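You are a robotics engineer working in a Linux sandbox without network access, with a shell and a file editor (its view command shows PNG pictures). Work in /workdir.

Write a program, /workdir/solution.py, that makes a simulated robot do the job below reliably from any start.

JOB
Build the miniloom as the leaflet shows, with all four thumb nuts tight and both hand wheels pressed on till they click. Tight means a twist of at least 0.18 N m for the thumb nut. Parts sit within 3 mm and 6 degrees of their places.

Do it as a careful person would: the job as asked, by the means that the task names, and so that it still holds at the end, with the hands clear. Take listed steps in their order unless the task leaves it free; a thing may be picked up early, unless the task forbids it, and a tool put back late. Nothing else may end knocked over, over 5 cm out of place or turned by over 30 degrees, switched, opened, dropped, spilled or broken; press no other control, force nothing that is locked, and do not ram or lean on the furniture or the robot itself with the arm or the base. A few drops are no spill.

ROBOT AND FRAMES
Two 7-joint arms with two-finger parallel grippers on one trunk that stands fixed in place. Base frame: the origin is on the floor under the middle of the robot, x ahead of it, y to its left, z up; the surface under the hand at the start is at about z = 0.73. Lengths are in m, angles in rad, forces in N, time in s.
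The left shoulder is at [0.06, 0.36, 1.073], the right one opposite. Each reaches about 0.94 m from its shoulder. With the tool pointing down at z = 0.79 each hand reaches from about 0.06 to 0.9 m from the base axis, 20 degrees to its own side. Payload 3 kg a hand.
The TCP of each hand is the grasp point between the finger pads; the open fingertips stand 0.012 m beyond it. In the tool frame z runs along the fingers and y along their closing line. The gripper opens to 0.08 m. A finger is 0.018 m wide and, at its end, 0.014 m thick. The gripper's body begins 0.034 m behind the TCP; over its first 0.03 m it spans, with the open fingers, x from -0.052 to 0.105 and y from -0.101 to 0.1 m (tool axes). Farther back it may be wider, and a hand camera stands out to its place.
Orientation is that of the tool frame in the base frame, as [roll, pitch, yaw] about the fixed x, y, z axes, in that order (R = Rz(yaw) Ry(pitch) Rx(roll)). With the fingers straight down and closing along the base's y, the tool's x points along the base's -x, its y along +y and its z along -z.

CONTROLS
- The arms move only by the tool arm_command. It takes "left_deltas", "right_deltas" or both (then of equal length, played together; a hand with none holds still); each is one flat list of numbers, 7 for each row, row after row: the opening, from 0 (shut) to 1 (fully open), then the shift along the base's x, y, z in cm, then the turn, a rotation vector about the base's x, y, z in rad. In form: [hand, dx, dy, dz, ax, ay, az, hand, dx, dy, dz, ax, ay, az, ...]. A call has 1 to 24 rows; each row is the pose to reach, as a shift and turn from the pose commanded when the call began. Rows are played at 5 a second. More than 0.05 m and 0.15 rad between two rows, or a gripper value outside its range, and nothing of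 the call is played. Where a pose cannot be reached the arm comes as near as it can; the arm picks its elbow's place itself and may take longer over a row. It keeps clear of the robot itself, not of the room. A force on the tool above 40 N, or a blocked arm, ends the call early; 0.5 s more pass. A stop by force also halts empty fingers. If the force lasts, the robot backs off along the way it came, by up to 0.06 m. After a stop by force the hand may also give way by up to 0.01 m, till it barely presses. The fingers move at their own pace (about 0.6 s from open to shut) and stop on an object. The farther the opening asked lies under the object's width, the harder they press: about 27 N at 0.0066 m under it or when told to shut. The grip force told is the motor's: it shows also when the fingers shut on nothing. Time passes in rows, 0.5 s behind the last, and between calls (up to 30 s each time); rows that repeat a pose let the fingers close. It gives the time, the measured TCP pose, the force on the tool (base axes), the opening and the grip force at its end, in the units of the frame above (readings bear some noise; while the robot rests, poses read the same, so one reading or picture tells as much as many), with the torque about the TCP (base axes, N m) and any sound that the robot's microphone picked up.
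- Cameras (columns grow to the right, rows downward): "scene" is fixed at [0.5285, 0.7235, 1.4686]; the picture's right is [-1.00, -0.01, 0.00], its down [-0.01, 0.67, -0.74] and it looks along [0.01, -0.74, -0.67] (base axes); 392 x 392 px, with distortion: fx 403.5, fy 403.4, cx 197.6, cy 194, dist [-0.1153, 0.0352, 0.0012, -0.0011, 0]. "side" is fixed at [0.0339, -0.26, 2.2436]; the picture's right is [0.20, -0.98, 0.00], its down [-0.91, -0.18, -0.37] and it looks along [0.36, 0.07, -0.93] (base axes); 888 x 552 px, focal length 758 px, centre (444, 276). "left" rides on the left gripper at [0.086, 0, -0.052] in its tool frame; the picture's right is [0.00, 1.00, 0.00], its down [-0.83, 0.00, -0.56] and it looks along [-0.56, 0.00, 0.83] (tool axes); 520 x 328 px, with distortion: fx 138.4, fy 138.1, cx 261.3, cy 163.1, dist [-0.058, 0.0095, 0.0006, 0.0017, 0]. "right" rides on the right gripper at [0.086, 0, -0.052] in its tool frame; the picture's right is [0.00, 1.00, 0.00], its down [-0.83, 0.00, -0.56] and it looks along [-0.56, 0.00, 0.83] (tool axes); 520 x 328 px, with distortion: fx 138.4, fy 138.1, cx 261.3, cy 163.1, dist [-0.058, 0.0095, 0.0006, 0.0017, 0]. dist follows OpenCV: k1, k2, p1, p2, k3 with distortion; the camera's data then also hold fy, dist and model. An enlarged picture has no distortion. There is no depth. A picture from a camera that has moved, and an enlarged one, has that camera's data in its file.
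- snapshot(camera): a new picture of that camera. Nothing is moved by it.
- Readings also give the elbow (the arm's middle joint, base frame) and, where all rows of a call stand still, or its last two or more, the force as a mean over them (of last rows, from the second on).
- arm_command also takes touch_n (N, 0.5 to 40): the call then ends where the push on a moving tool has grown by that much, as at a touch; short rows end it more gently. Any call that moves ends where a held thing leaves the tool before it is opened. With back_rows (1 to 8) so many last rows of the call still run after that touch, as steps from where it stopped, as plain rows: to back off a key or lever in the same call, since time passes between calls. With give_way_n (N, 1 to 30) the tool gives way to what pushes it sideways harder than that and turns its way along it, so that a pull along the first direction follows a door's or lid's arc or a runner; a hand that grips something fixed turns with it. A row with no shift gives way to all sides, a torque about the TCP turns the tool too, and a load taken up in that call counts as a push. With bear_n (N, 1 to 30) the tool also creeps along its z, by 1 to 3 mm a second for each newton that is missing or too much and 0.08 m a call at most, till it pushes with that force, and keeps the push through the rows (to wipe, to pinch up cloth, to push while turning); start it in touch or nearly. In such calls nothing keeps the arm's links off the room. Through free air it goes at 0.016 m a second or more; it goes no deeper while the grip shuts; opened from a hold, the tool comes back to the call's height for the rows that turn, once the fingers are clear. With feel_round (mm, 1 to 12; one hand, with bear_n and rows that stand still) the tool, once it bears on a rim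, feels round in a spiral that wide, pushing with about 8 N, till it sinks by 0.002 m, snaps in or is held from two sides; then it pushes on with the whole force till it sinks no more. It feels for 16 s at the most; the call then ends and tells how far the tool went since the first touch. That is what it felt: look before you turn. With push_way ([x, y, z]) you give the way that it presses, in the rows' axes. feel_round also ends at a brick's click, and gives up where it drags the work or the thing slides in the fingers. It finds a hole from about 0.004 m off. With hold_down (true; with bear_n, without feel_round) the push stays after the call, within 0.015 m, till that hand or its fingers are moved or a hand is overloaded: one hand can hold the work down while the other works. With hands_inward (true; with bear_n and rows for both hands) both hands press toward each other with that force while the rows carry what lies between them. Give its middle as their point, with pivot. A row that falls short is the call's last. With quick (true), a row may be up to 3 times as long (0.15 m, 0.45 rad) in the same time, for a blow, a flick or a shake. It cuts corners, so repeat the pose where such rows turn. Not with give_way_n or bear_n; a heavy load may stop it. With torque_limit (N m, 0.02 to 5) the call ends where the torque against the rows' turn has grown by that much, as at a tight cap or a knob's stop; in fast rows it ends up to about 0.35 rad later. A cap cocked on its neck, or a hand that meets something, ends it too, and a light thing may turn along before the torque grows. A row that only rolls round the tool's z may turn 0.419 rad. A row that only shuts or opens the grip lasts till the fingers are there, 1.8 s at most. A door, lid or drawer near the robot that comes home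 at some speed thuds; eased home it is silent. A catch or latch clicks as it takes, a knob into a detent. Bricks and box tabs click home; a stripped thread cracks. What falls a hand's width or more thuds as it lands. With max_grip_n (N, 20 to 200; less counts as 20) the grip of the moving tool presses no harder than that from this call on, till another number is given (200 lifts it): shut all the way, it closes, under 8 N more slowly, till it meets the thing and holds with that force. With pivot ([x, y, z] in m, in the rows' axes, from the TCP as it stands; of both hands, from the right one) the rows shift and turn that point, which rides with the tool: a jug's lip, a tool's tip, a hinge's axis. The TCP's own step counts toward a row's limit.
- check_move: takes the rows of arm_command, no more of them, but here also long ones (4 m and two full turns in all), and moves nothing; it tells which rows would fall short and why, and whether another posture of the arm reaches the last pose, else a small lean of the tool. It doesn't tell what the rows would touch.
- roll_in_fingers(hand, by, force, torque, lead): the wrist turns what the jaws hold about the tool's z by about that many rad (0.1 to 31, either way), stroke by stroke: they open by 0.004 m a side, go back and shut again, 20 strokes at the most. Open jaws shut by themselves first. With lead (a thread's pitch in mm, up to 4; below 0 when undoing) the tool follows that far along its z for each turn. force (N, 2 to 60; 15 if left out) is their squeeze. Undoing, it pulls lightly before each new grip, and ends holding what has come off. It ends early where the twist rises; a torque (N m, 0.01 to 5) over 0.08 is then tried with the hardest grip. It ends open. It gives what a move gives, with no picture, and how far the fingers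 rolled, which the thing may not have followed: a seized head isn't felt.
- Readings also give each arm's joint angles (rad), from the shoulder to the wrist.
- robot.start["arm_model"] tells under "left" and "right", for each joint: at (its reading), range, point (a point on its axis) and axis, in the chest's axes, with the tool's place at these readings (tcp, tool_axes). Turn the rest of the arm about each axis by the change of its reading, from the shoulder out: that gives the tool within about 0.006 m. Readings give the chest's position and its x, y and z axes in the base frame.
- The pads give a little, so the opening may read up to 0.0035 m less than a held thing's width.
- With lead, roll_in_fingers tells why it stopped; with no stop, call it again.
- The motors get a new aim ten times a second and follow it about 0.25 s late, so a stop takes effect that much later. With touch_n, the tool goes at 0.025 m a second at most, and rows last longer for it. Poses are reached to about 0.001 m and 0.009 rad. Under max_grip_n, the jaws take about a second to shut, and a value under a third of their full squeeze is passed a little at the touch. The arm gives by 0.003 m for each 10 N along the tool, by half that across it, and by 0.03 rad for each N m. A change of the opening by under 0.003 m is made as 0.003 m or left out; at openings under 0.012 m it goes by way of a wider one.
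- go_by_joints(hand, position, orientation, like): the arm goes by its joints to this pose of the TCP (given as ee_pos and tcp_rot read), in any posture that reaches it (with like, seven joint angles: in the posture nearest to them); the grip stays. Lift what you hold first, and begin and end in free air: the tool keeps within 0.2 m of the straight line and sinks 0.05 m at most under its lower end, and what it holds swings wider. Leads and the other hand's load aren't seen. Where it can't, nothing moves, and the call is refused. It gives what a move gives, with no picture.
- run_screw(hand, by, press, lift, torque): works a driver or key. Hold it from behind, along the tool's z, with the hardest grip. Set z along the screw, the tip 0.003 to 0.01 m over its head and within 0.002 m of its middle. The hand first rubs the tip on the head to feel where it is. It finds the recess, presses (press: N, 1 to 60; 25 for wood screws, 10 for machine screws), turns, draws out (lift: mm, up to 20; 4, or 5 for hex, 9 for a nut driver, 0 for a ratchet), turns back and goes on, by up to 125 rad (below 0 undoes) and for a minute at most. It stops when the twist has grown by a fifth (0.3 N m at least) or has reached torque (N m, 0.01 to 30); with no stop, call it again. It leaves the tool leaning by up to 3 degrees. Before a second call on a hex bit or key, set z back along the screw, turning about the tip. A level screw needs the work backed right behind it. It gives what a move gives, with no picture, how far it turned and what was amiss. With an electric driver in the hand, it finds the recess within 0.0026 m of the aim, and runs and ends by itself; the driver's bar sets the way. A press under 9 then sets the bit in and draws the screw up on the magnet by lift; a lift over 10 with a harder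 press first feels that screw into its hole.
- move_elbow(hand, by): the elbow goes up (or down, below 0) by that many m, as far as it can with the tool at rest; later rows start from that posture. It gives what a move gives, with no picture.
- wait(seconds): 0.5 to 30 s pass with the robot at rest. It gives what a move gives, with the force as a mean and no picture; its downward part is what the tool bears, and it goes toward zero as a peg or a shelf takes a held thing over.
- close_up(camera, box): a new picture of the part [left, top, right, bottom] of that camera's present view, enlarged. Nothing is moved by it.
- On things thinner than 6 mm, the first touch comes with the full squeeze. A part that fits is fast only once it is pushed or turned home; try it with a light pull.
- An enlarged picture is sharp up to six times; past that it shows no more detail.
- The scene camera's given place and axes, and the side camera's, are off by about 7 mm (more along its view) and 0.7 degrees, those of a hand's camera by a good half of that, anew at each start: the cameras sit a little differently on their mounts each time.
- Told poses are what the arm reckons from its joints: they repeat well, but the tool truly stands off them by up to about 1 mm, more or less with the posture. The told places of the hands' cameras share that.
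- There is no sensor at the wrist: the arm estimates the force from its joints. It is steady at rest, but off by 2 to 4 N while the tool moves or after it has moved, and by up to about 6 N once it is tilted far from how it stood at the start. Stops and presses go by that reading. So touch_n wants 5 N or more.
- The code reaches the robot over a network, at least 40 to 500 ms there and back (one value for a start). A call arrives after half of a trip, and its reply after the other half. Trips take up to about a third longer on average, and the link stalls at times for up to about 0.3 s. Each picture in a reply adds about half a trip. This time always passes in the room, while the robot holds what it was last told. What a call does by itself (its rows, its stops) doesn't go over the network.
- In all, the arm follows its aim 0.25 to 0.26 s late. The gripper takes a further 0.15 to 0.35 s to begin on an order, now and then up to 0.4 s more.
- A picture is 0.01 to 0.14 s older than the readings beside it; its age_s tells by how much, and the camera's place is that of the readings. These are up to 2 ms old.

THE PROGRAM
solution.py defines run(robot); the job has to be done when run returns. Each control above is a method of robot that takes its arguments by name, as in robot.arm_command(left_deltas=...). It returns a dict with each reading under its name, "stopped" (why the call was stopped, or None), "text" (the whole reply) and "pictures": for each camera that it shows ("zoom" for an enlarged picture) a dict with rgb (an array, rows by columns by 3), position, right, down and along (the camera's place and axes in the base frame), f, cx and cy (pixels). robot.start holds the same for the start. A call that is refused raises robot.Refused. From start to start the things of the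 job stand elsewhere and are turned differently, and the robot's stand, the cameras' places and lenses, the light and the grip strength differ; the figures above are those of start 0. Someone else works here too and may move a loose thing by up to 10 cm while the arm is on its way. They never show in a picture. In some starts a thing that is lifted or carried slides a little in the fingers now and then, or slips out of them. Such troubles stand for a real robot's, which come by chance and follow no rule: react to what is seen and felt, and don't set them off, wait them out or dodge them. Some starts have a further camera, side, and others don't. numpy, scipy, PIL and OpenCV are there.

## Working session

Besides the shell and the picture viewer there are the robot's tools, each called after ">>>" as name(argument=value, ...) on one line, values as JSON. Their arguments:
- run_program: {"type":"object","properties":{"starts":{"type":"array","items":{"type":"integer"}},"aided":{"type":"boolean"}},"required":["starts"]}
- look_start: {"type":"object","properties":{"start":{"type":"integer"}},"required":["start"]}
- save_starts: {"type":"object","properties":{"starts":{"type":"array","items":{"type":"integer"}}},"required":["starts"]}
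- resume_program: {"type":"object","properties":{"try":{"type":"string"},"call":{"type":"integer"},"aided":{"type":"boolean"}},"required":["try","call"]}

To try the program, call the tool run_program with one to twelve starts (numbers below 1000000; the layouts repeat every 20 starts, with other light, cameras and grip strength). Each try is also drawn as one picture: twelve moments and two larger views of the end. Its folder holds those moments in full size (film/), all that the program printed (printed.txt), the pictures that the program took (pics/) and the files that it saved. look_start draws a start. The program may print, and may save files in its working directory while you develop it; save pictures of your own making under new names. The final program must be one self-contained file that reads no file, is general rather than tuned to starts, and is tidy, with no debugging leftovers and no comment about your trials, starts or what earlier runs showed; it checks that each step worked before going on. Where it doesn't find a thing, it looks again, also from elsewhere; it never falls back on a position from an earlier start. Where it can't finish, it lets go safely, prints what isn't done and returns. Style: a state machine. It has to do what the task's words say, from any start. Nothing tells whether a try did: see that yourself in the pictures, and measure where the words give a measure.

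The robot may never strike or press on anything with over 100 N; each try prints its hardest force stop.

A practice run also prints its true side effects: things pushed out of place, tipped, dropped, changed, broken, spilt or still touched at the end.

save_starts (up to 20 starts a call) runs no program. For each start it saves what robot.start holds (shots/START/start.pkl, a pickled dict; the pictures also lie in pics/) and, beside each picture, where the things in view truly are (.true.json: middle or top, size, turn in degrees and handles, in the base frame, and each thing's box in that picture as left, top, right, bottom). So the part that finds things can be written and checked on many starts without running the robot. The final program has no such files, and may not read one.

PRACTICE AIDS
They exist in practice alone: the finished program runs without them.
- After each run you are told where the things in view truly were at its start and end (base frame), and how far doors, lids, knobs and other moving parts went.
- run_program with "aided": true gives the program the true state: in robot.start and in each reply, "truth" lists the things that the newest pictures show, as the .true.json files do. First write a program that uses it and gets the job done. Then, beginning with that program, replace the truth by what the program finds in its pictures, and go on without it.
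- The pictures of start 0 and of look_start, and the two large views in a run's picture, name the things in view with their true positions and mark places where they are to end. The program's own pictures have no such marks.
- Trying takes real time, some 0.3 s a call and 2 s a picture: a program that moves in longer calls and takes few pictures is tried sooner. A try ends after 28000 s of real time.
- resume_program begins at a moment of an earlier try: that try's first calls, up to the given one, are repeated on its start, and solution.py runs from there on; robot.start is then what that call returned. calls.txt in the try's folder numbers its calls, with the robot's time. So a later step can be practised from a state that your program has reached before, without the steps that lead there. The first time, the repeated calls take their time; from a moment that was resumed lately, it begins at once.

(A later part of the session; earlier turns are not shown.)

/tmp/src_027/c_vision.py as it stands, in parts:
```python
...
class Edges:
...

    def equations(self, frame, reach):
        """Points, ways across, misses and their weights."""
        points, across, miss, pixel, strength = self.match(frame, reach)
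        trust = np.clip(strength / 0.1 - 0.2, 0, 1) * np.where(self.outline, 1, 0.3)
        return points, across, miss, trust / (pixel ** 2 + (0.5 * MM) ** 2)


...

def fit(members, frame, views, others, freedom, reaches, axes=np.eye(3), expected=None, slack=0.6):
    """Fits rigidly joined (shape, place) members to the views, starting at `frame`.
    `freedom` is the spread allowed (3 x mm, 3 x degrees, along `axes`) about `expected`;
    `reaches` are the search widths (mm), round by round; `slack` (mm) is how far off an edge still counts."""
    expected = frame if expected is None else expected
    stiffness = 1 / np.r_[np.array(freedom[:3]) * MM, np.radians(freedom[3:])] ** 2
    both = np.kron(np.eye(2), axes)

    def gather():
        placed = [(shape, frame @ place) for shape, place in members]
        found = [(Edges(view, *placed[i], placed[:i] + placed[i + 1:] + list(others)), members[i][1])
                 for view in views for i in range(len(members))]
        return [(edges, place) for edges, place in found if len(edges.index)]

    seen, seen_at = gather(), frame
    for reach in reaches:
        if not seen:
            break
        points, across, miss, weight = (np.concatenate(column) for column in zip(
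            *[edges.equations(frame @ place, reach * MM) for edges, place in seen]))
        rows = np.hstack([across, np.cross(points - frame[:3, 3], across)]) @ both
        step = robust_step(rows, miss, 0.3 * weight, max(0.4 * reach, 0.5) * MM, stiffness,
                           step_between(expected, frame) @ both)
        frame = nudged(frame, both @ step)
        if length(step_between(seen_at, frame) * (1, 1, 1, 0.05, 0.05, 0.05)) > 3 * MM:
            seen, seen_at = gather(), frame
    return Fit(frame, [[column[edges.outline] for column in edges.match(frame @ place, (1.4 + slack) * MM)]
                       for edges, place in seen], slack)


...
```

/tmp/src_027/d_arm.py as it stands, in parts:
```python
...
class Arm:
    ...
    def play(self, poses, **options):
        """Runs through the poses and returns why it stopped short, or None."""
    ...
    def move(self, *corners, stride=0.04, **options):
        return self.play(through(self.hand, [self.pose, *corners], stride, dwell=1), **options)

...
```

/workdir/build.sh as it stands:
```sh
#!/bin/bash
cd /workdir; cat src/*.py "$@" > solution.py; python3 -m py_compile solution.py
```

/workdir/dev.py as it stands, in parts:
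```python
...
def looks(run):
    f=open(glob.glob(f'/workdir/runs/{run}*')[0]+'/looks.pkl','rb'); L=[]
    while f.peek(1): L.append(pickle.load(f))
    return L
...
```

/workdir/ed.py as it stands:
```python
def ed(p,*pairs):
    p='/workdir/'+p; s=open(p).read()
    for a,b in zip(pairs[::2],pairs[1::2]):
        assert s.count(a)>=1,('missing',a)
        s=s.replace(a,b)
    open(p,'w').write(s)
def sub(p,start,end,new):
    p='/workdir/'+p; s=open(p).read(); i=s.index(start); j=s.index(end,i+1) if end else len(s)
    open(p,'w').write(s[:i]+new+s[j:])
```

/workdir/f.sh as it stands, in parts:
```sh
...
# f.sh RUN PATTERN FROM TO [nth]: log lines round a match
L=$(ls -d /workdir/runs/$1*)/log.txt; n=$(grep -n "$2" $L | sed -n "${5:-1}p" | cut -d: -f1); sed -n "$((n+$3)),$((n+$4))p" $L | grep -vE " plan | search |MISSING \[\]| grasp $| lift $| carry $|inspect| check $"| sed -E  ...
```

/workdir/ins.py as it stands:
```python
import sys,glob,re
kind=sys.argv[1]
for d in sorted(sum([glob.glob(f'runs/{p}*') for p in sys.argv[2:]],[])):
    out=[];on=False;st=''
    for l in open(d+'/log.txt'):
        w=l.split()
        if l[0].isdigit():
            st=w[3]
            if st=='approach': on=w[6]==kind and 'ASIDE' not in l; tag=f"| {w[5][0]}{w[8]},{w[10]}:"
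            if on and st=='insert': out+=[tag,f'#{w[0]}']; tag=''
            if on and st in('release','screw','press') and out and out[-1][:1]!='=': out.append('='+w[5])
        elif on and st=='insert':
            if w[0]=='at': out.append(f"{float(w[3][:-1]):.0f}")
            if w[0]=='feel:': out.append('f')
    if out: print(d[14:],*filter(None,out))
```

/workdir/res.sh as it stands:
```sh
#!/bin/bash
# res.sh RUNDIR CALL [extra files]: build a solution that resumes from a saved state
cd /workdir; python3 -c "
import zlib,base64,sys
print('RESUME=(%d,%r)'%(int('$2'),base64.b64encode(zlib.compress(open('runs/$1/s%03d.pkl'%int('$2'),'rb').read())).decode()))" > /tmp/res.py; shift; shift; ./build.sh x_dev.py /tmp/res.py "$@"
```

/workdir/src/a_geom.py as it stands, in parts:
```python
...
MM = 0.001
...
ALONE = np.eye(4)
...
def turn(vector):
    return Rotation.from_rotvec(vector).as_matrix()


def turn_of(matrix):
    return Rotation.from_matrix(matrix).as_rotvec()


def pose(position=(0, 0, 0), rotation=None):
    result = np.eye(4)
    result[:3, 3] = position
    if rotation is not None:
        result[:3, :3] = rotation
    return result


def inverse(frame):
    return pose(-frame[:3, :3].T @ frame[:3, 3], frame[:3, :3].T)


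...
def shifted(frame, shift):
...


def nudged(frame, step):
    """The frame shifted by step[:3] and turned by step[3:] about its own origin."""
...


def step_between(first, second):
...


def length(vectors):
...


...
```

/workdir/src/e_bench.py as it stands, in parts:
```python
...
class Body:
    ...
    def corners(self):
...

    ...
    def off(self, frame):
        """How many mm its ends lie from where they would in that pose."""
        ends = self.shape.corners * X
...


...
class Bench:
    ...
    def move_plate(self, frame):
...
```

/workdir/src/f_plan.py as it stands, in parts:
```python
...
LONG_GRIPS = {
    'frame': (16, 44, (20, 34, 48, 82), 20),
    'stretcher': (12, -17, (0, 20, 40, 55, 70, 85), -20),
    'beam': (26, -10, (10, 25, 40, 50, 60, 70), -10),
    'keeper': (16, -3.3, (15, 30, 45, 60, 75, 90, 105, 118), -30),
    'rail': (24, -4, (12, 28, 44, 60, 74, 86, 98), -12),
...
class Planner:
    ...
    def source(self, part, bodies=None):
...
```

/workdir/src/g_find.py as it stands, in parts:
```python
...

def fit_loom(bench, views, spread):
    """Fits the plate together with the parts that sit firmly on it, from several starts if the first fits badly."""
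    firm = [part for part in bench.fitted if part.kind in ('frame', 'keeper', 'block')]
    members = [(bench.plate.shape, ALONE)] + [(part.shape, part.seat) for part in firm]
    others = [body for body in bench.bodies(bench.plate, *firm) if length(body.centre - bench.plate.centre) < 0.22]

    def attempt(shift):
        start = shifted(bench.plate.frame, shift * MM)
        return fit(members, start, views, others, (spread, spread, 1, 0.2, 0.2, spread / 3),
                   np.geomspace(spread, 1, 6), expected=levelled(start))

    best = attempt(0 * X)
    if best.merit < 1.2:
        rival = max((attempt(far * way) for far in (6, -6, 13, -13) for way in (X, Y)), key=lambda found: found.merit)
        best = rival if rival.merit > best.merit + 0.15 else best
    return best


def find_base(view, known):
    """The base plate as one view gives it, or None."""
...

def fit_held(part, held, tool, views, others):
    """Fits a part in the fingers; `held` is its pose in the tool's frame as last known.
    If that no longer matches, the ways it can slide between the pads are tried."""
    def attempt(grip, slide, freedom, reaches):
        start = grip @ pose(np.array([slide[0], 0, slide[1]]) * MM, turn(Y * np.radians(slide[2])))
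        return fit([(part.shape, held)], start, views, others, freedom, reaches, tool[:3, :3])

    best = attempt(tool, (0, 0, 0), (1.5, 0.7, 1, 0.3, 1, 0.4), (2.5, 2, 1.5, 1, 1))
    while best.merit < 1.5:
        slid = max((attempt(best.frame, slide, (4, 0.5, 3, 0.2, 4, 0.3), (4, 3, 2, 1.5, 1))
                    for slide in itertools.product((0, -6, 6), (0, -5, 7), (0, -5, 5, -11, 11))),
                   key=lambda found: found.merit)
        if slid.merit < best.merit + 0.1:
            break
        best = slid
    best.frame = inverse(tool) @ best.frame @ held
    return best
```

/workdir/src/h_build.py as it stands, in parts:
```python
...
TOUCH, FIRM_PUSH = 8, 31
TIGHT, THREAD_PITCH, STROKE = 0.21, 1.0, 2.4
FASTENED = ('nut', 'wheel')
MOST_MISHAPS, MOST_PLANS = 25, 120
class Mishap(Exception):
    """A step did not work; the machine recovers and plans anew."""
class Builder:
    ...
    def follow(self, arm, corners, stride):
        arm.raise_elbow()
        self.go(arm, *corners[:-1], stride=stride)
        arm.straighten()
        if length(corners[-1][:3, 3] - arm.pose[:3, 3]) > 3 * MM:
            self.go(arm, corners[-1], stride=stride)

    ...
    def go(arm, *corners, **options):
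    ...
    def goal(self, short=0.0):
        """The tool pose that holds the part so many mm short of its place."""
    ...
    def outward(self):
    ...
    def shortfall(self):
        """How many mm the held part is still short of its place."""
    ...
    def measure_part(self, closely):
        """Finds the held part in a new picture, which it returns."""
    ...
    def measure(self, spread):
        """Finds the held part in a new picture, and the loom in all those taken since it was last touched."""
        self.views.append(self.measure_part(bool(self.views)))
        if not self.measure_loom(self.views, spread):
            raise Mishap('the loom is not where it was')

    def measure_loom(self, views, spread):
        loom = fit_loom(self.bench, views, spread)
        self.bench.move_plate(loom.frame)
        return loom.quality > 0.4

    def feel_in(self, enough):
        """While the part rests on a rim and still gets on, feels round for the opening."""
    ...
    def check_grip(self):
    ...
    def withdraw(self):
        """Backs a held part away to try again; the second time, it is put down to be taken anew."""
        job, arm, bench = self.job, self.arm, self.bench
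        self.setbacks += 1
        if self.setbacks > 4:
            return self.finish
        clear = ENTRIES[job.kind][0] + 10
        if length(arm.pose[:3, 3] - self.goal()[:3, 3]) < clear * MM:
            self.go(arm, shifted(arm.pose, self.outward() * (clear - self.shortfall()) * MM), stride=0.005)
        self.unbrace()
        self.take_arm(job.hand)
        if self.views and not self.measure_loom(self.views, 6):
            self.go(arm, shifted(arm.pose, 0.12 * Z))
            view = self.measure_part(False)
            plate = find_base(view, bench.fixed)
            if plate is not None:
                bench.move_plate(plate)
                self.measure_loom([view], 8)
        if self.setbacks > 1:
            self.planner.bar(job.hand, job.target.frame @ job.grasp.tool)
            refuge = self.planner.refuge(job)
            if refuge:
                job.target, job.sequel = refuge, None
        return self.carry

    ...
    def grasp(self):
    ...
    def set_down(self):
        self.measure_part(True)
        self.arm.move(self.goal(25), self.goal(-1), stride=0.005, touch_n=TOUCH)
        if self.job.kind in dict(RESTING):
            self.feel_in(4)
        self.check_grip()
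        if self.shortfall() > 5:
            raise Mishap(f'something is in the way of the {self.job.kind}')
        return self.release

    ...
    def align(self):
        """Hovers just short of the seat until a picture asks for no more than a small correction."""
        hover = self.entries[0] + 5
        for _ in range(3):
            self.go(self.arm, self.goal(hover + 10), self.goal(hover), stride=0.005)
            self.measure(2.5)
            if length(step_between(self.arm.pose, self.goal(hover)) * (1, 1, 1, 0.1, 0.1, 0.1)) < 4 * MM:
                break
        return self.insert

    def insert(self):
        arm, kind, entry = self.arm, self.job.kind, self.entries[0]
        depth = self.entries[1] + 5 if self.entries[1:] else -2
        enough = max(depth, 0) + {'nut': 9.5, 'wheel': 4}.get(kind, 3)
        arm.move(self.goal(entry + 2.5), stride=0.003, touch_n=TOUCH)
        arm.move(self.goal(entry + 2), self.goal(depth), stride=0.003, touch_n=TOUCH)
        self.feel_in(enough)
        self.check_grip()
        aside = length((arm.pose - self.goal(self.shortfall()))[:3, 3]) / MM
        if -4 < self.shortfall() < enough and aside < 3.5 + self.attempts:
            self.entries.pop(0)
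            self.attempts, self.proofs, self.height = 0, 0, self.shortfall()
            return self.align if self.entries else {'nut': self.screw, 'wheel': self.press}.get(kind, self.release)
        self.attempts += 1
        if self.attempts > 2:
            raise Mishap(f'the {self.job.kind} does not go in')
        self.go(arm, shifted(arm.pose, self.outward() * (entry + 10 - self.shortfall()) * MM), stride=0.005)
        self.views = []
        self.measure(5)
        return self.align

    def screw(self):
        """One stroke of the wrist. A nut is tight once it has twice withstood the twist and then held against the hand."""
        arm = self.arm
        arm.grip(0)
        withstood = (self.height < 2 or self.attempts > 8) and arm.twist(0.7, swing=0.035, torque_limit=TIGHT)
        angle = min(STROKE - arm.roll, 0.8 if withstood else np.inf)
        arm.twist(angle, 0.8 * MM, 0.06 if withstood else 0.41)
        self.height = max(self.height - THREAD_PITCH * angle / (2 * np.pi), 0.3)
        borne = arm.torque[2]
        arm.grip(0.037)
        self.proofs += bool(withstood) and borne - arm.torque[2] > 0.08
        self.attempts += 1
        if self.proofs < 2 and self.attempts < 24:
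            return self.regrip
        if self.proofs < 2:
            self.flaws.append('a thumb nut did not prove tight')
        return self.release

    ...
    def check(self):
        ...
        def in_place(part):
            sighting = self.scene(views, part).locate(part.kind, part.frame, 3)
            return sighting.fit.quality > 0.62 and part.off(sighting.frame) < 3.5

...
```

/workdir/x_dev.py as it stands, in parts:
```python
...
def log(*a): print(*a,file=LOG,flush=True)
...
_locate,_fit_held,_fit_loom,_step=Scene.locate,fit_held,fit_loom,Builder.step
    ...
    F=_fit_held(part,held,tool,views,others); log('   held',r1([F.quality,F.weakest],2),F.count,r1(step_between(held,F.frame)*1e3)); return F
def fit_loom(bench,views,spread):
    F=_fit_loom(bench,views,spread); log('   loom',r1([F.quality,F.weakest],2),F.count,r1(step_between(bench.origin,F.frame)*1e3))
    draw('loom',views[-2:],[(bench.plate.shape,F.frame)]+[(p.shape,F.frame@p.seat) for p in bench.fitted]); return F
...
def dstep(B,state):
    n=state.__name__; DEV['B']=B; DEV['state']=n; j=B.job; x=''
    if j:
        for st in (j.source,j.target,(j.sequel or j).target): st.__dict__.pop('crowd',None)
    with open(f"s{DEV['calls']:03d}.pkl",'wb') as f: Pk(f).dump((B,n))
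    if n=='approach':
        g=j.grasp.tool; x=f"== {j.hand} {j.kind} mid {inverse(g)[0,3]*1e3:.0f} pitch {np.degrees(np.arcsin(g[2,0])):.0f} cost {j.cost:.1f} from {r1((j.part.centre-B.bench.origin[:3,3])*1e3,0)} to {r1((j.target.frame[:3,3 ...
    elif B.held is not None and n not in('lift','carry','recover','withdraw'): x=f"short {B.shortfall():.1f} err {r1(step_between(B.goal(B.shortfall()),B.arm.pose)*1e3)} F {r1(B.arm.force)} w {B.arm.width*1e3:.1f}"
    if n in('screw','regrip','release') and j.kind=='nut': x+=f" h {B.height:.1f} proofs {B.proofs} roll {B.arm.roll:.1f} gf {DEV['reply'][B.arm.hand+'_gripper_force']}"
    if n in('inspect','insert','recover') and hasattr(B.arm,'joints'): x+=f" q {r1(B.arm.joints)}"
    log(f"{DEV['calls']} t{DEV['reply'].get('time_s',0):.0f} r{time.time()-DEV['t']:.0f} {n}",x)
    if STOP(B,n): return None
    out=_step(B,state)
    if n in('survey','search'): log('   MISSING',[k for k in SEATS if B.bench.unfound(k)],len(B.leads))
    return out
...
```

```bash
cd /workdir && sed -n '/^class Planner/,$p' src/f_plan.py; cat ed.py; cat > /tmp/c.py <<'E'
import glob,collections,numpy as np
H={'frame':125,'stretcher':98,'beam':111,'keeper':125,'rail':105,'block':18,'heddle':102,'nut':12,'wheel':13}
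O=collections.defaultdict(list)
for d in sorted(glob.glob('runs/029*')):
    st=''
    for l in open(d+'/log.txt'):
        w=l.split()
        if l[0].isdigit():
            st=w[3]
            if st=='approach': aside='ASIDE' in l
        elif st=='check' and w[0]=='locate':
            v=np.array(eval(l[l.rindex('['):])); O[w[1]+'*'*aside].append(np.linalg.norm(v[:3])+abs(v[5])*H[w[1]]/1e3)
for k,v in O.items(): print(k,len(v),np.round(sorted(v)[-7:],1))
E
python3 /tmp/c.py
```

```text
class Planner:
    """Chooses the next transfer: a part to its seat, or something that must be moved first."""

    def __init__(self, bench):
        self.bench, self.barred = bench, []

    def bar(self, hand, tool):
        """Notes a tool pose that has not worked out."""
        self.barred.append((hand, tool))

    def is_barred(self, hand, tool):
        return any(hand == other and length(step_between(bad, tool) / ([0.008] * 3 + [0.1] * 3)) < 1
                   for other, bad in self.barred)

    def source(self, part, bodies=None):
        return Site(part.kind, part.frame, self.bench.bodies(part) if bodies is None else bodies, part)

    def sources(self, part):
        """A wheel that lies flat may be taken as if turned any way round."""
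        rolls = range(0, 360, 20) if part.kind == 'wheel' and not part.upright else (0,)
        return [Site(part.kind, part.frame @ pose(rotation=turn(X * np.radians(roll))), self.bench.bodies(part), part)
                for roll in rolls]

    def seats(self, kind, seats=None):
        bench = self.bench
        bodies = bench.when_due(kind) + [part for part in bench.loose if part.kind != kind == bench.next_kind()]
        return [Site(kind, bench.plate.frame @ seat @ twist, bodies, seat=seat @ twist)
                for seat in seats or bench.free_seats(kind) for twist in likenesses(kind)]

    def cheapest(self, sites, hand, grasp):
        rated = [(site.cost(hand, grasp), site) for site in sites if not self.is_barred(hand, site.frame @ grasp.tool)]
        return min(rated, key=lambda pair: pair[0], default=(np.inf, None))

    def best(self, sources, targets, limit, holds=None):
        """The cheapest transfer by one hand, under the limit, from any of the sources to any of the targets."""
        chosen = None
        for grasp, hand in itertools.product(holds or grasps(sources[0].kind), SIDES):
            cost, ends = grasp.cost, []
            for sites in (sources, targets):
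                extra, site = self.cheapest(sites if cost < limit else (), hand, grasp)
                cost, ends = cost + extra, ends + [site]
            if cost < limit:
                chosen, limit = Transfer(hand, grasp, *ends, cost), cost
        return chosen

    def by_both_hands(self, sources, targets):
        """A transfer in which one hand takes the part as it lies and the other puts it in its place."""
        def options(sites, holds):
            rated = [(*self.cheapest(sites, hand, grasp), hand, grasp) for grasp in holds for hand in SIDES]
            return [(cost + grasp.cost, site, hand, grasp) for cost, site, hand, grasp in rated if cost < np.inf]

        kind = sources[0].kind
        picks = options(sources, grasps(kind) + pinches(kind))
        pairs = itertools.product(picks, options(targets, grasps(kind)) if picks else ())
        for (cost, source, giver, first), (more, target, taker, second) in sorted(pairs, key=lambda pair: pair[0][0] + pair[1][0]):
            frame = meeting({giver: first, taker: second}) if giver != taker and can_share(first, second) else None
            if frame is not None and not self.is_barred(giver, frame @ first.tool):
                air = Site(kind, frame, [], source.part)
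                return Transfer(giver, first, source, air, cost + more, Transfer(taker, second, air, target, more))
        return None

    def refuge(self, job):
        """A place to put down the part that the job has in hand, or None."""
        frames = [[job.source.frame]] if job.source.bodies else []
        frames += [[frame @ twist for twist in likenesses(kind)] for kind, frame in self.bench.rests
                   if kind == job.kind and not overlaps(Body(kind, frame), self.bench.bodies(job.part))]
        for alike in frames + (self.spots(job.part) if job.kind != 'heddle' else []):
            cost, site = self.cheapest([Site(job.kind, frame, self.bench.bodies(job.part)) for frame in alike], job.hand, job.grasp)
            if cost < np.inf:
                return site
        return None

    def spots(self, part):
        """Free places for a part, the likeliest first; each is a list of poses that differ only in their turn."""
        bench = self.bench
        rest = next(frame for kind, frame in bench.rests if kind == 'heddle')
        if part.kind == 'heddle' and length((part.frame - rest)[1:3, 3]) < 5 * MM:
            along = part.frame[:3, 0] * np.sign(part.frame[0, 0]) * (1, 1, 0)
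            slides = [rest[0, 3] + offset - part.centre[0] for offset in (0.035, -0.035, 0.08, -0.08)]
            return [[shifted(part.frame, along * slide)] for slide in slides if abs(slide) > 0.02]
        return [] if part.kind in ('frame', 'wheel', 'heddle') else self.free_ground(part, np.eye(4))

    def free_ground(self, part, lie):
        """Spots for a part that is turned by `lie`."""
        bench = self.bench
        relief, rated, skin = Relief(bench.bodies(part)), [], carry(lie, part.shape.skin)
        grid = np.dstack(np.meshgrid(*map(np.arange, bench.low, bench.high - (0.2, 0), (0.01, 0.01)))).reshape(-1, 2)
        for floor, yaw in itertools.product((TABLE_Z, bench.plate.centre[2]), (0, 90)):
            points = grid[:, None] + carry(at(0, 0, 0, yaw), skin[::len(skin) // 120 + 1])[:, :2]
            room = np.minimum(relief.room(floor)[relief.cells(points)].min(1), 0.06)
            edge = np.minimum(points - bench.low, bench.high - points).min((1, 2))
            cost = length(grid - part.centre[:2]) + length(grid - bench.plate.centre[:2]) \
                - 10 * room - 5 * np.minimum(edge, 0.05) + 20 * (floor - TABLE_Z)
            rated += [(cost[i], np.r_[grid[i], floor - skin[:, 2].min()], yaw)
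                      for i in np.flatnonzero((room > 0.014) & (edge > 0.015))]
        chosen = []
        for _, place, yaw in sorted(rated, key=lambda spot: spot[0]):
            if all(length(place - other) > 0.045 or yaw != turned for other, turned in chosen):
                chosen.append((place, yaw))
        return [[pose(place) @ at(0, 0, 0, yaw + half) @ lie for half in (0, 180)] for place, yaw in chosen]

    def fish_out(self, part):
        """A transfer that takes a part anyhow and lays it down in the open, as flat as it can."""
        source, kind = self.source(part), part.kind
        for heading in headings(kind, part.frame):
            holds = [grasp for grasp in rough_grasps(kind, part.frame, heading) if source.takes([grasp], FEASIBLE)]
            lies = [pose(rotation=turn(Y * tilt)) @ inverse(heading) @ part.frame for tilt in np.arange(-1, 1, 0.02)]
            lie = min(lies, key=lambda tilted: part.shape.skin.mean(0) @ tilted[2, :3] - (part.shape.corners @ tilted[2, :3]).min())
            for frames in self.free_ground(part, lie)[:40] if holds else ():
                sites = [Site(kind, frame, source.bodies) for frame in frames]
                plain = rough_grasps(kind, frames[0], headings(kind, frames[0])[0])[:6]
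                transfer = sites[0].takes(plain, FEASIBLE) and self.best([source], sites, FEASIBLE, holds)
                if transfer:
                    return transfer
        return None

    def set_aside(self, part, limit, suits=lambda body: True):
        """A transfer to a free place that suits, from which the part can later go to its seat.
        Failing that, one to a place from which the other hand can take it there."""
        source, kind = self.source(part), part.kind
        if not source.usable(limit):
            return None
        present, seats = self.bench.bodies(part), self.seats(kind)
        later = self.bench.when_due(kind) + [other for other in self.bench.loose if other is not part
                                             and list(SEATS).index(other.kind) >= list(SEATS).index(kind)]
        good, relays = [], []
        for frames in self.spots(part):
            sites = [Site(kind, frame, present) for frame in frames]
            final = [site for site in sites if not self.bench.over_plate(site.frame[:3, 3])
                     and suits(Body(kind, site.frame)) and self.best([Site(kind, site.frame, later)], seats, EASY - 1)]
            transfer = self.best([source], final, limit)
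            if transfer:
                return transfer
            good, relays = good + final, relays + [sites]
            if len(good) > 8 and not part.upright:
                return self.by_both_hands([source], good)
        for sites in relays if good else ():
            transfer = self.best([source], sites, limit)
            if transfer and self.best([transfer.target], good[:12], EASY - 1):
                return transfer
        return None

    def make_room(self, sources, targets, limit, depth=1):
        """A transfer that takes a neighbour out of the way of a grasp at one of the sources."""
        def holds(site):
            rough = [] if site.part.upright else rough_grasps(site.kind, site.frame, headings(site.kind, site.frame)[0])
            return [(site, grasp, hand) for grasp in grasps(site.kind) + pinches(site.kind) + rough for hand in SIDES]

        groups = {}
        for source, grasp, hand in itertools.chain(*map(holds, sources)):
            cost = grasp.cost + source.strain(hand, grasp)
            if cost < limit - 1 and not self.is_barred(hand, source.frame @ grasp.tool):
                blockers = tuple(body for body, gap in zip(source.bodies, source.gaps(grasp)) if gap < 0)
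                if blockers and all(body in self.bench.loose for body in blockers) and (
                        not targets or any(cost + target.cost(hand, grasp) < limit - 1 for target in targets)):
                    groups.setdefault((source, blockers), []).append(grasp)
        ordered = sorted(groups, key=lambda key: len(key[1]))[:5]
        for source, blockers in ordered:
            def suits(body):
                site = Site(source.kind, source.frame, [body])
                return any(site.gaps(grasp)[0] >= AMPLE_ROOM / 2 for grasp in groups[source, blockers])

            for blocker in blockers:
                transfer = self.set_aside(blocker, limit, suits)
                if transfer:
                    return transfer
        for blocker in dict.fromkeys(body for _, blockers in ordered for body in blockers) if depth else ():
            transfer = self.make_room([self.source(blocker)], (), limit, depth - 1)
            if transfer:
                return transfer
        return None

    def shut_in(self):
        """The loose parts that lie on the plate, or that the growing loom would put out of the hands' reach."""
        bench = self.bench
        return [part for part in bench.loose if part.kind not in ('frame', 'wheel', 'heddle', bench.next_kind())
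                and (bench.over_plate(part.centre) or not self.source(part, bench.when_due(part.kind)).usable(EASY - 1))]

    def opening_move(self, sources, shut_in):
        """The frame and seat that leave the most of those parts in reach for the moment."""
        choices = []
        for source, seat in itertools.product(sources, self.bench.free_seats('frame')):
            transfer = self.best([source], self.seats('frame', [seat]), FEASIBLE)
            if transfer:
                after = [Body('frame', transfer.target.frame)]
                freed = sum(self.source(part, self.bench.bodies(part, source.part) + after).usable(EASY)
                            for part in shut_in)
                choices.append((transfer.cost - 10 * freed, transfer))
        return min(choices, key=lambda choice: choice[0], default=(0, None))[1]

    def proposals(self, kind):
        """Transfers, or None where there is no such transfer, the most wanted first. Fallen parts go first."""
        due, seats = [part for part in self.bench.loose if part.kind == kind], self.seats(kind)
        for part in due:
            if not part.upright or self.bench.over_plate(part.centre):
                yield self.best(self.sources(part), seats, FEASIBLE)
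                yield self.by_both_hands(self.sources(part), seats)
                yield self.fish_out(part)
        sources, shut_in = [source for part in due for source in self.sources(part)], self.shut_in()
        for part in shut_in:
            yield self.set_aside(part, FEASIBLE if self.bench.fitted or not part.upright else EASY)
            yield None if part.upright or self.source(part).usable(FEASIBLE) else self.fish_out(part)
        if kind == 'frame' and shut_in:
            yield self.opening_move(sources, shut_in)
        for limit in (EASY, FEASIBLE):
            yield self.best(sources, seats, limit)
            for part in due:
                yield self.set_aside(part, limit)
            yield self.make_room(sources, seats, limit)
            yield self.by_both_hands(sources, seats) if limit == FEASIBLE else None
            yield self.make_room(sources, (), limit)
        yield from (self.fish_out(part) for part in due if kind not in ('frame', 'heddle'))

    def next_transfer(self, kind):
        return next(filter(None, self.proposals(kind)), None)
def ed(p,*pairs):
    p='/workdir/'+p; s=open(p).read()
    for a,b in zip(pairs[::2],pairs[1::2]):
        assert s.count(a)>=1,('missing',a)
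        s=s.replace(a,b)
    open(p,'w').write(s)
def sub(p,start,end,new):
    p='/workdir/'+p; s=open(p).read(); i=s.index(start); j=s.index(end,i+1) if end else len(s)
    open(p,'w').write(s[:i]+new+s[j:])
frame 24 [0.4 0.4 0.4 0.4 0.5 0.5 0.5]
stretcher 12 [0.8 0.8 0.8 0.8 0.8 0.9 1. ]
beam 24 [1.7 1.7 1.7 1.8 1.9 1.9 2.3]
heddle* 10 [2.  2.2 2.4 2.7 2.8 2.9 3. ]
keeper 20 [0.8 0.9 0.9 1.  1.  1.  1.5]
rail 18 [1.4 1.4 1.4 1.4 1.5 1.6 1.8]
nut* 10 [0.6 0.6 0.7 0.9 1.2 1.3 2.8]
block 36 [1.1 1.1 1.2 1.3 1.5 1.7 1.8]
heddle 10 [1.1 1.2 1.8 2.  3.2 3.6 3.7]
beam* 4 [0.8 0.9 1.2 1.4]
keeper* 1 [0.5]
block* 4 [0.7 1.2 1.3 1.9]
rail* 1 [1.8]
```

```bash
cd /workdir && cp -r src /tmp/src_029 && cat > /tmp/ed1.py <<'E'
from ed import *
ed('src/c_vision.py','''    def equations(self, frame, reach):
        """Points, ways across, misses and their weights."""''','''    def equations(self, frame, reach, fine=False):
        """Points, ways across, misses and their weights. `fine` takes the shape's sizes to be exact."""''',
'''        return points, across, miss, trust / (pixel ** 2 + (0.5 * MM) ** 2)''',
'''        doubt = np.hypot(0.3 * pixel, 0.04 * MM) if fine else np.hypot(pixel, 0.5 * MM)
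        return points, across, miss, trust / doubt ** 2''',
'expected=None, slack=0.6):','expected=None, slack=0.6, fine=False):',
'edges.equations(frame @ place, reach * MM) for','edges.equations(frame @ place, reach * MM, fine) for')
sub('src/g_find.py','def fit_held(',None,'''def fit_held(part, held, tool, views, others):
    """Fits a part in the fingers; `held` is its pose in the tool's frame as last known. If that no longer matches,
    the ways it can slide between the pads are tried. A long part's slide also shows in how wide it looks."""
    def attempt(grip, slide, freedom, reaches, fine=False):
        start = grip @ pose(np.array([slide[0], 0, slide[1]]) * MM, turn(Y * np.radians(slide[2])))
        return fit([(part.shape, held)], start, views, others, freedom, reaches, tool[:3, :3], fine=fine)

    best = kept = attempt(tool, (0, 0, 0), (1.5, 0.7, 1, 0.3, 1, 0.4), (2.5, 2, 1.5, 1, 1))
    while best.merit < 1.5:
        slid = max((attempt(best.frame, slide, (4, 0.5, 3, 0.2, 4, 0.3), (4, 3, 2, 1.5, 1))
                    for slide in itertools.product((0, -6, 6), (0, -5, 7), (0, -5, 5, -11, 11))),
                   key=lambda found: found.merit)
        if slid.merit < best.merit + 0.1:
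            break
        best = slid
    if part.kind in LONG_GRIPS:
        best = attempt(best.frame, (0, 0, 0), (3, 0.7, 3, 0.3, 4, 0.4), (1.5, 1, 1, 0.7, 0.7), True)
        change = step_between(ALONE, inverse(kept.frame) @ best.frame)
        best = best if (np.abs(change[::2]) > (1.5 * MM, 3 * MM, 0.025)).any() else kept
    best.frame = inverse(tool) @ best.frame @ held
    return best
''')
ed('src/g_find.py','def fit_loom(bench, views, spread):','def fit_loom(bench, views, spread, plate):',
'start = shifted(bench.plate.frame, shift * MM)','start = shifted(plate, shift * MM)')
ed('x_dev.py','def fit_loom(bench,views,spread):\n    F=_fit_loom(bench,views,spread)','def fit_loom(bench,views,spread,plate):\n    F=_fit_loom(bench,views,spread,plate)',
"if n in('inspect','insert','recover')","if n in('inspect','insert','thread','recover')")
ed('src/f_plan.py',"[[job.source.frame]] if job.source.bodies else []","[[job.source.frame]] if job.source.bodies and job.kind != 'nut' else []")
ed('src/h_build.py',
"FASTENED = ('nut', 'wheel')","FASTENED, ON_STUDS, WITH_END_PLAY = ('nut', 'wheel'), ('keeper', 'rail'), ('beam', 'heddle')\nLEEWAY = {'nut': 9.5, 'wheel': 4, 'heddle': 5.5}",
'''        if length(corners[-1][:3, 3] - arm.pose[:3, 3]) > 3 * MM:
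            self.go(arm, corners[-1], stride=stride)''','''        if length(corners[-1][:3, 3] - arm.pose[:3, 3]) > 3 * MM:
            self.go(arm, corners[-1], stride=0.014)''',
'''    def measure_loom(self, views, spread):
        loom = fit_loom(self.bench, views, spread)
        self.bench.move_plate(loom.frame)
        return loom.quality > 0.4''','''    def measure_loom(self, views, spread, guess=None):
        loom = fit_loom(self.bench, views, spread, self.bench.plate.frame if guess is None else guess)
        if loom.quality > 0.4:
            self.bench.move_plate(loom.frame)
        return loom.quality > 0.4''',
'''            plate = find_base(view, bench.fixed)
            if plate is not None:
                bench.move_plate(plate)
                self.measure_loom([view], 8)
''','''            if not self.measure_loom([view], 8):
                self.measure_loom([view], 8, find_base(view, bench.fixed))
''',
'''        if not self.measure_loom(self.views, spread):
            raise Mishap('the loom is not where it was')
''','''        if not self.measure_loom(self.views, spread):
            raise Mishap('the loom is not where it was')
        if length(turn_of((self.held @ self.job.grasp.tool)[:3, :3])) > 0.26:
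            self.give_up_hold(f'the {self.job.kind} has turned too far in the fingers')

    def give_up_hold(self, reason):
        self.setbacks = max(self.setbacks, 1)
        raise Mishap(reason)
''',
"        if self.shortfall() > 5:\n","        if self.shortfall() > 5 + 5 * self.setbacks:\n",
'''                break
        return self.insert
''','''                break
        self.arm.move(self.goal(hover - 2.5), stride=0.003, touch_n=TOUCH)
        return self.thread if self.job.kind in ON_STUDS else self.insert
''',
"part.off(sighting.frame) < 3.5","part.off(sighting.frame) < (2.8 if fitted else 4)")
sub('src/h_build.py','    def insert(self):','    def screw(self):','''    def thread(self):
        """Stirs the part onto its two studs, at first only so far that it can't jam if one end stays up."""
        arm, part, entry = self.arm, self.job.part, self.entries[0]
        radius = (1.2, 1.2, 1.8, 0.8, 1.5)[self.attempts] * MM
        angles = np.arange(20) * np.pi / 3 + 2.4 * self.attempts
        stir = [nudged(self.goal(short), np.r_[turn(Z * angle) @ X * radius, Z * 0.006 * np.sin(0.7 * angle)])
                for short, angle in zip(np.linspace(entry + 1, entry - 4, len(angles)), angles)]
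        arm.play(stir + [self.goal(entry - 5.5)] * 2, touch_n=1.5 * TOUCH)
        self.measure_part(True)
        part.frame = arm.pose @ self.held
        if part.off(self.goal() @ self.held) > entry - 1.5:
            return self.retry
        arm.move(self.goal(entry - 6), self.goal(-2), stride=0.003, touch_n=TOUCH)
        self.feel_in(3)
        return self.release

    def insert(self):
        arm, kind, entry = self.arm, self.job.kind, self.entries[0]
        depth, leeway = self.entries[1] + 5 if self.entries[1:] else -2, LEEWAY.get(kind, 3)
        arm.move(self.goal(entry + 2), self.goal(depth), stride=0.003, touch_n=TOUCH)
        self.feel_in(max(depth, 0) + leeway)
        self.check_grip()
        self.height = self.shortfall()
        aside = length((arm.pose - self.goal(self.height))[:3, 3]) / MM
        if not -4 < self.height < max(depth, 0) + leeway or aside > 3.5 + self.attempts + 2 * (kind in WITH_END_PLAY):
            return self.retry
        if kind == 'nut' and self.height < 2:
            self.give_up_hold('the nut does not take the thread')
        self.entries, self.attempts, self.proofs = self.entries[1:], 0, 0
        if self.height > leeway:
            return self.align
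        return self.centre if kind in WITH_END_PLAY else {'nut': self.screw, 'wheel': self.press}.get(kind, self.release)

    def retry(self):
        self.attempts += 1
        if self.attempts > (4 if self.job.kind in ON_STUDS else 2):
            raise Mishap(f'the {self.job.kind} does not go in')
        back = self.entries[0] + 10 - self.shortfall()
        self.go(self.arm, shifted(self.arm.pose, self.outward() * back * MM), stride=0.004)
        self.views = []
        self.measure(5)
        return self.align

    def centre(self):
        """Shifts a part that has some play along its length to the middle of it."""
        arm, along = self.arm, (self.goal() @ self.held)[:3, 0]
        shift = along @ (self.goal() - arm.pose)[:3, 3]
        if abs(shift) > MM:
            arm.move(shifted(arm.pose, MM * Z), shifted(arm.pose, MM * Z + shift * along), stride=0.002, touch_n=TOUCH)
        return self.release

''')
ed('ins.py',"st=='insert'","st in('insert','thread')")
E
python3 /tmp/ed1.py && ./build.sh; grep -n "insert\|align" runs/029_start83/log.txt | awk '{print $1,$4}' | sed -n 9,16p | tr '\n' ' '; grep -nE "^4[67][0-9] " runs/029_start68/log.txt | cut -c1-100
```

```text
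110:164 align 113:166 insert 128:184 align 131:186 insert 142:192 align 145:194 insert 163:215 align 166:217 insert 320:461 t889 r1226 plan 
321:461 t889 r1226 approach == right nut mid 0 pitch 0 cost 2.1 from [-152.0, -352.0, -14.0] to [108
322:465 t898 r1229 inspect  q [-0.2, 0.1, -0.0, 2.9, 0.0, 0.2, -1.6]
327:467 t898 r1231 grasp 
328:470 t906 r1234 lift 
329:471 t908 r1236 carry 
330:471 t908 r1236 sight short -88.3 err [-260.2, -262.7, 0.0, 4.7, 1.7, -176.5] F [0.0, 0.0, -2.7] 
333:474 t914 r1242 align short 31.6 err [-0.3, 0.7, 0.0, 72.4, 0.7, -9.4] F [-0.7, 0.5, -0.2] w 25.3
336:476 t916 r1246 insert short 18.1 err [0.2, 0.0, 0.0, -5.7, 0.9, -1.9] F [0.8, 0.9, -0.3] w 25.3 
337:478 t921 r1252 screw short -2.0 err [-0.4, 0.6, 0.0, -0.8, 6.0, -3.2] F [0.2, 3.2, -0.7] w 25.3 
```

```bash
cd /workdir && cat > /tmp/e2.py <<'E'
def EXP(B,n):
    B.views=[]; return B.align
def STOP(B,n): return n=='screw'
E
./res.sh 029_start83 217 /tmp/e2.py
```

```text
(no output)
```

>>> resume_program(try="029_start83", call=217)

```text
start 83: the program ran to its end; ended at 541 s after 75 calls; force stops 0; side effects: sl nut1 is still touched; picture: runs/031_start83/film.png
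truly, at the start (base frame, m): side frame middle [0.43, 0.245, 0.79], turned -90.0 degrees; keeper strip middle [0.423, 0.294, 0.735], turned -88.0 degrees; cross rail middle [0.42, 0.349, 0.736], turned 2.0 degrees; loom beam middle [0.524, 0.418, 0.743], turned -87.0 degrees; heddle block middle [0.229, 0.077, 0.76], turned -54.0 degrees; side frame middle [0.43, -0.115, 0.79], turned -90.0 degrees; keeper strip middle [0.389, -0.168, 0.735], turned -91.0 degrees; cross rail middle [0.383, -0.217, 0.736], turned -7.0 degrees; loom beam middle [0.524, -0.287, 0.743], turned -90.0 degrees; heddle block middle [0.245, -0.237, 0.76], turned -139.0 degrees; stretcher middle [0.43, 0.468, 0.747], turned 0.0 degrees; small heddle middle [0.43, -0.338, 0.773], turned 0.0 degrees; thumb nut middle [0.226, 0.2, 0.736], turned 171.0 degrees; thumb nut middle [0.26, 0.314, 0.736], turned 122.0 degrees; hand wheel middle [0.25, 0.44, 0.761], turned 90.0 degrees; thumb nut middle [0.326, -0.284, 0.736], turned 105.0 degrees
truly, at the end (base frame, m): side frame middle [0.404, 0.154, 0.794], turned -90.0 degrees; keeper strip middle [0.404, 0.153, 0.821], turned 90.0 degrees; cross rail middle [0.296, 0.065, 0.832], turned -90.0 degrees; loom beam middle [0.34, 0.058, 0.795], turned 0.0 degrees; heddle block middle [0.213, 0.071, 0.76], turned 0.0 degrees; side frame middle [0.404, -0.025, 0.794], turned -90.0 degrees; keeper strip middle [0.404, -0.024, 0.821], turned 90.0 degrees; cross rail middle [0.511, 0.064, 0.832], turned 90.0 degrees; loom beam middle [0.468, 0.057, 0.795], turned 0.0 degrees; heddle block middle [0.245, -0.237, 0.76], turned -139.0 degrees; stretcher middle [0.404, 0.064, 0.775], turned -90.0 degrees; small heddle middle [0.43, -0.338, 0.773],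 turned 0.0 degrees; thumb nut middle [0.226, 0.2, 0.736], turned 171.0 degrees; thumb nut middle [0.296, -0.024, 0.85], turned 60.0 degrees; hand wheel middle [0.25, 0.44, 0.761], turned 90.0 degrees; thumb nut middle [0.326, -0.284, 0.736], turned 105.0 degrees
```

```bash
cd /workdir && grep -A4 " thread" runs/031*/log.txt | grep -E "thread|held|release|at " | sed -E 's/\.0([],])/\1/g; s/, / /g; s/ q .*//' | cut -c1-120; cat > /tmp/e2.py <<'E'
def EXP(B,n):
    B.views=[]; return B.align
def STOP(B,n): return n=='regrip' and B.attempts>3
E
./res.sh 029_start68 474 /tmp/e2.py
```

```text
220 t411 r4 thread short 37.2 err [0.4 0 0 2 2.8 5.9] F [-1.2 0 0] w 15.5
   held [0.95 0.67] 165 [0.3 0 -0.1 0 -1.1 -0.8]
      at [-0.4 0.9 0.4]
223 t419 r28 release short 0.4 err [-0.4 0.9 0 -7.2 -1.2 -1.4] F [-0.3 -0.3 0.1] w 15.5
240 t446 r51 thread short 27.9 err [0.2 0.1 0 -2.6 0.8 -3] F [-0.4 1.1 -0.5] w 23.2
   held [0.98 0.92] 136 [-0.2 0.2 -0.3 -0 -0.1 1]
      at [-0.1 -0.3 0.5]
243 t454 r71 release short 0.5 err [-0.1 -0.3 0 -6.6 4.8 -1.1] F [-0.5 -0.5 -0.4] w 23.2
264 t490 r99 thread short 27.5 err [-0.6 0.6 0 -0.3 5.6 -3.1] F [1.5 -0.8 -1] w 23.2
   held [0.96 0.91] 135 [-0.2 0 0.4 0 -0.6 0.1]
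267 t498 r120 release short -1.7 err [-0.5 0.7 0 4.2 0.3 -3.2] F [-1.8 -1.5 0.5] w 23.2
```

>>> resume_program(try="029_start68", call=474)

```text
start 68: the program ran to its end; ended at 1065 s after 80 calls; force stops 0; side effects: none; picture: runs/032_start68/film.png
truly, at the start (base frame, m): side frame middle [0.58, 0.095, 0.79], turned -90.0 degrees; keeper strip middle [0.572, 0.148, 0.735], turned -90.0 degrees; cross rail middle [0.58, 0.202, 0.736], turned 0.0 degrees; loom beam middle [0.596, 0.257, 0.743], turned -84.0 degrees; heddle block middle [0.386, 0.02, 0.76], turned -49.0 degrees; side frame middle [0.58, -0.265, 0.79], turned -90.0 degrees; keeper strip middle [0.57, -0.312, 0.735], turned -91.0 degrees; cross rail middle [0.488, -0.366, 0.736], turned -3.0 degrees; loom beam middle [0.612, -0.436, 0.743], turned -86.0 degrees; heddle block middle [0.374, -0.192, 0.76], turned 34.0 degrees; stretcher middle [0.58, 0.318, 0.747], turned 0.0 degrees; small heddle middle [0.58, -0.488, 0.773], turned 0.0 degrees; thumb nut middle [0.369, -0.09, 0.736], turned 108.0 degrees; thumb nut middle [0.433, 0.201, 0.736], turned -39.0 degrees; hand wheel middle [0.4, 0.29, 0.761], turned 90.0 degrees; thumb nut middle [0.445, -0.428, 0.736], turned -98.0 degrees
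truly, at the end (base frame, m): side frame middle [0.554, 0.006, 0.794], turned -90.0 degrees; keeper strip middle [0.553, 0.006, 0.821], turned 91.0 degrees; cross rail middle [0.662, -0.083, 0.832], turned -89.0 degrees; loom beam middle [0.489, -0.09, 0.795], turned 0.0 degrees; heddle block middle [0.386, 0.02, 0.76], turned -49.0 degrees; side frame middle [0.555, -0.173, 0.794], turned -90.0 degrees; keeper strip middle [0.556, -0.174, 0.821], turned 90.0 degrees; cross rail middle [0.447, -0.084, 0.832], turned 91.0 degrees; loom beam middle [0.62, -0.09, 0.795], turned 0.0 degrees; heddle block middle [0.374, -0.192, 0.76], turned 34.0 degrees; stretcher middle [0.555, -0.084, 0.775], turned -90.0 degrees; small heddle middle [0.58, -0.488, 0.773], turned 0.0 degrees; thumb nut middle [0.369, -0.09, 0.736], turned 108.0 degrees; thumb nut middle [0.446, 0.006, 0.844], turned -20.0 degrees; hand wheel middle [0.4, 0.29, 0.761], turned 90.0 degrees; thumb nut middle [0.662, 0.007, 0.847], turned -117.0 degrees
insert: the nut does not take the thread
check: the nut is not where it was put
```

```bash
cd /workdir; grep -E "approach|hand_over|screw|cand|locate" runs/032*/log.txt | sed -E 's/\.0([],])/\1/g; s/, / /g; s/ q .*//' | cut -c1-120; ./build.sh x_dev.py
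```

```text
   locate nut [0.41 0.49 0.38] [-0 1.1 0 -0 0 2.6]
   locate nut [0.41 0.49 0.38] [-0 1.1 0 -0 0 2.6]
   cand nut False [0.9 0.93 0.87] [753 -299 736] [-0 0 1]
496 t956 r1152 approach == right nut mid 0 pitch 0 cost 1.3 from [198 -215 -14] to [107 93 94] 
   locate nut [0.68 0.7 0.66] [0.3 -1 -0.2 -0 -0 -76.3]
   locate nut [0.76 0.68 0.69] [-0 2.4 0.1 0 -0 -10.5]
   locate nut [0.76 0.68 0.69] [-0.2 2.6 0.1 0 -0 -70.8]
   locate nut [0.68 0.7 0.66] [-0.2 -0.1 -0.2 -0 -0 -249.8]
501 t960 r1156 approach == right nut mid -0 pitch 0 cost 6.3 from [198 -213 -14] to [-106 84 330] HANDOVER
   locate nut [0.8 0.68 0.85] [0.1 -0 0.1 0 -0 66.9]
   locate nut [0.74 0.71 0.82] [-0.3 -2.6 -0.2 -0 0 32.1]
   locate nut [0.72 0.7 0.81] [-0.2 -2.4 -0.2 -0 -0 14]
   locate nut [0.8 0.68 0.85] [0.1 -0.3 0.1 0 -0 28.1]
513 t984 r1172 hand_over short 0.0 err [0.1 0 0 -1.9 2 1.6] F [0.9 0.9 1.4] w 25.3
   reach: right hand out of reach approached as far as the arm can: row 1
   reach: left hand out of reach approached as far as the arm can: row 1
   reach: left hand out of reach approached as far as the arm can: row 1
534 t1027 r1211 screw short 7.0 err [-0.2 0.2 0 3.4 2.7 -4.6] F [0.7 -0.4 1.6] w 25.1 h 7.0 proofs 0 roll -0.3 gf 28.6
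540 t1037 r1229 screw short 7.0 err [-1.2 0 0 1.6 -0.4 2082.6] F [1.2 -1.3 1.2] w 37.2 h 6.7 proofs 0 roll -2.4 gf 0.2
545 t1047 r1253 screw short 6.5 err [-1.2 -0.1 0 1.6 -3.2 2064.6] F [0.3 0.6 -0.5] w 37.2 h 5.9 proofs 0 roll -2.3 gf 0.
551 t1058 r1272 screw short 5.4 err [-1.6 0.4 0 -2.9 -3.3 2071.6] F [0.7 0 1.5] w 37.2 h 5.2 proofs 0 roll -2.4 gf 0.0
```

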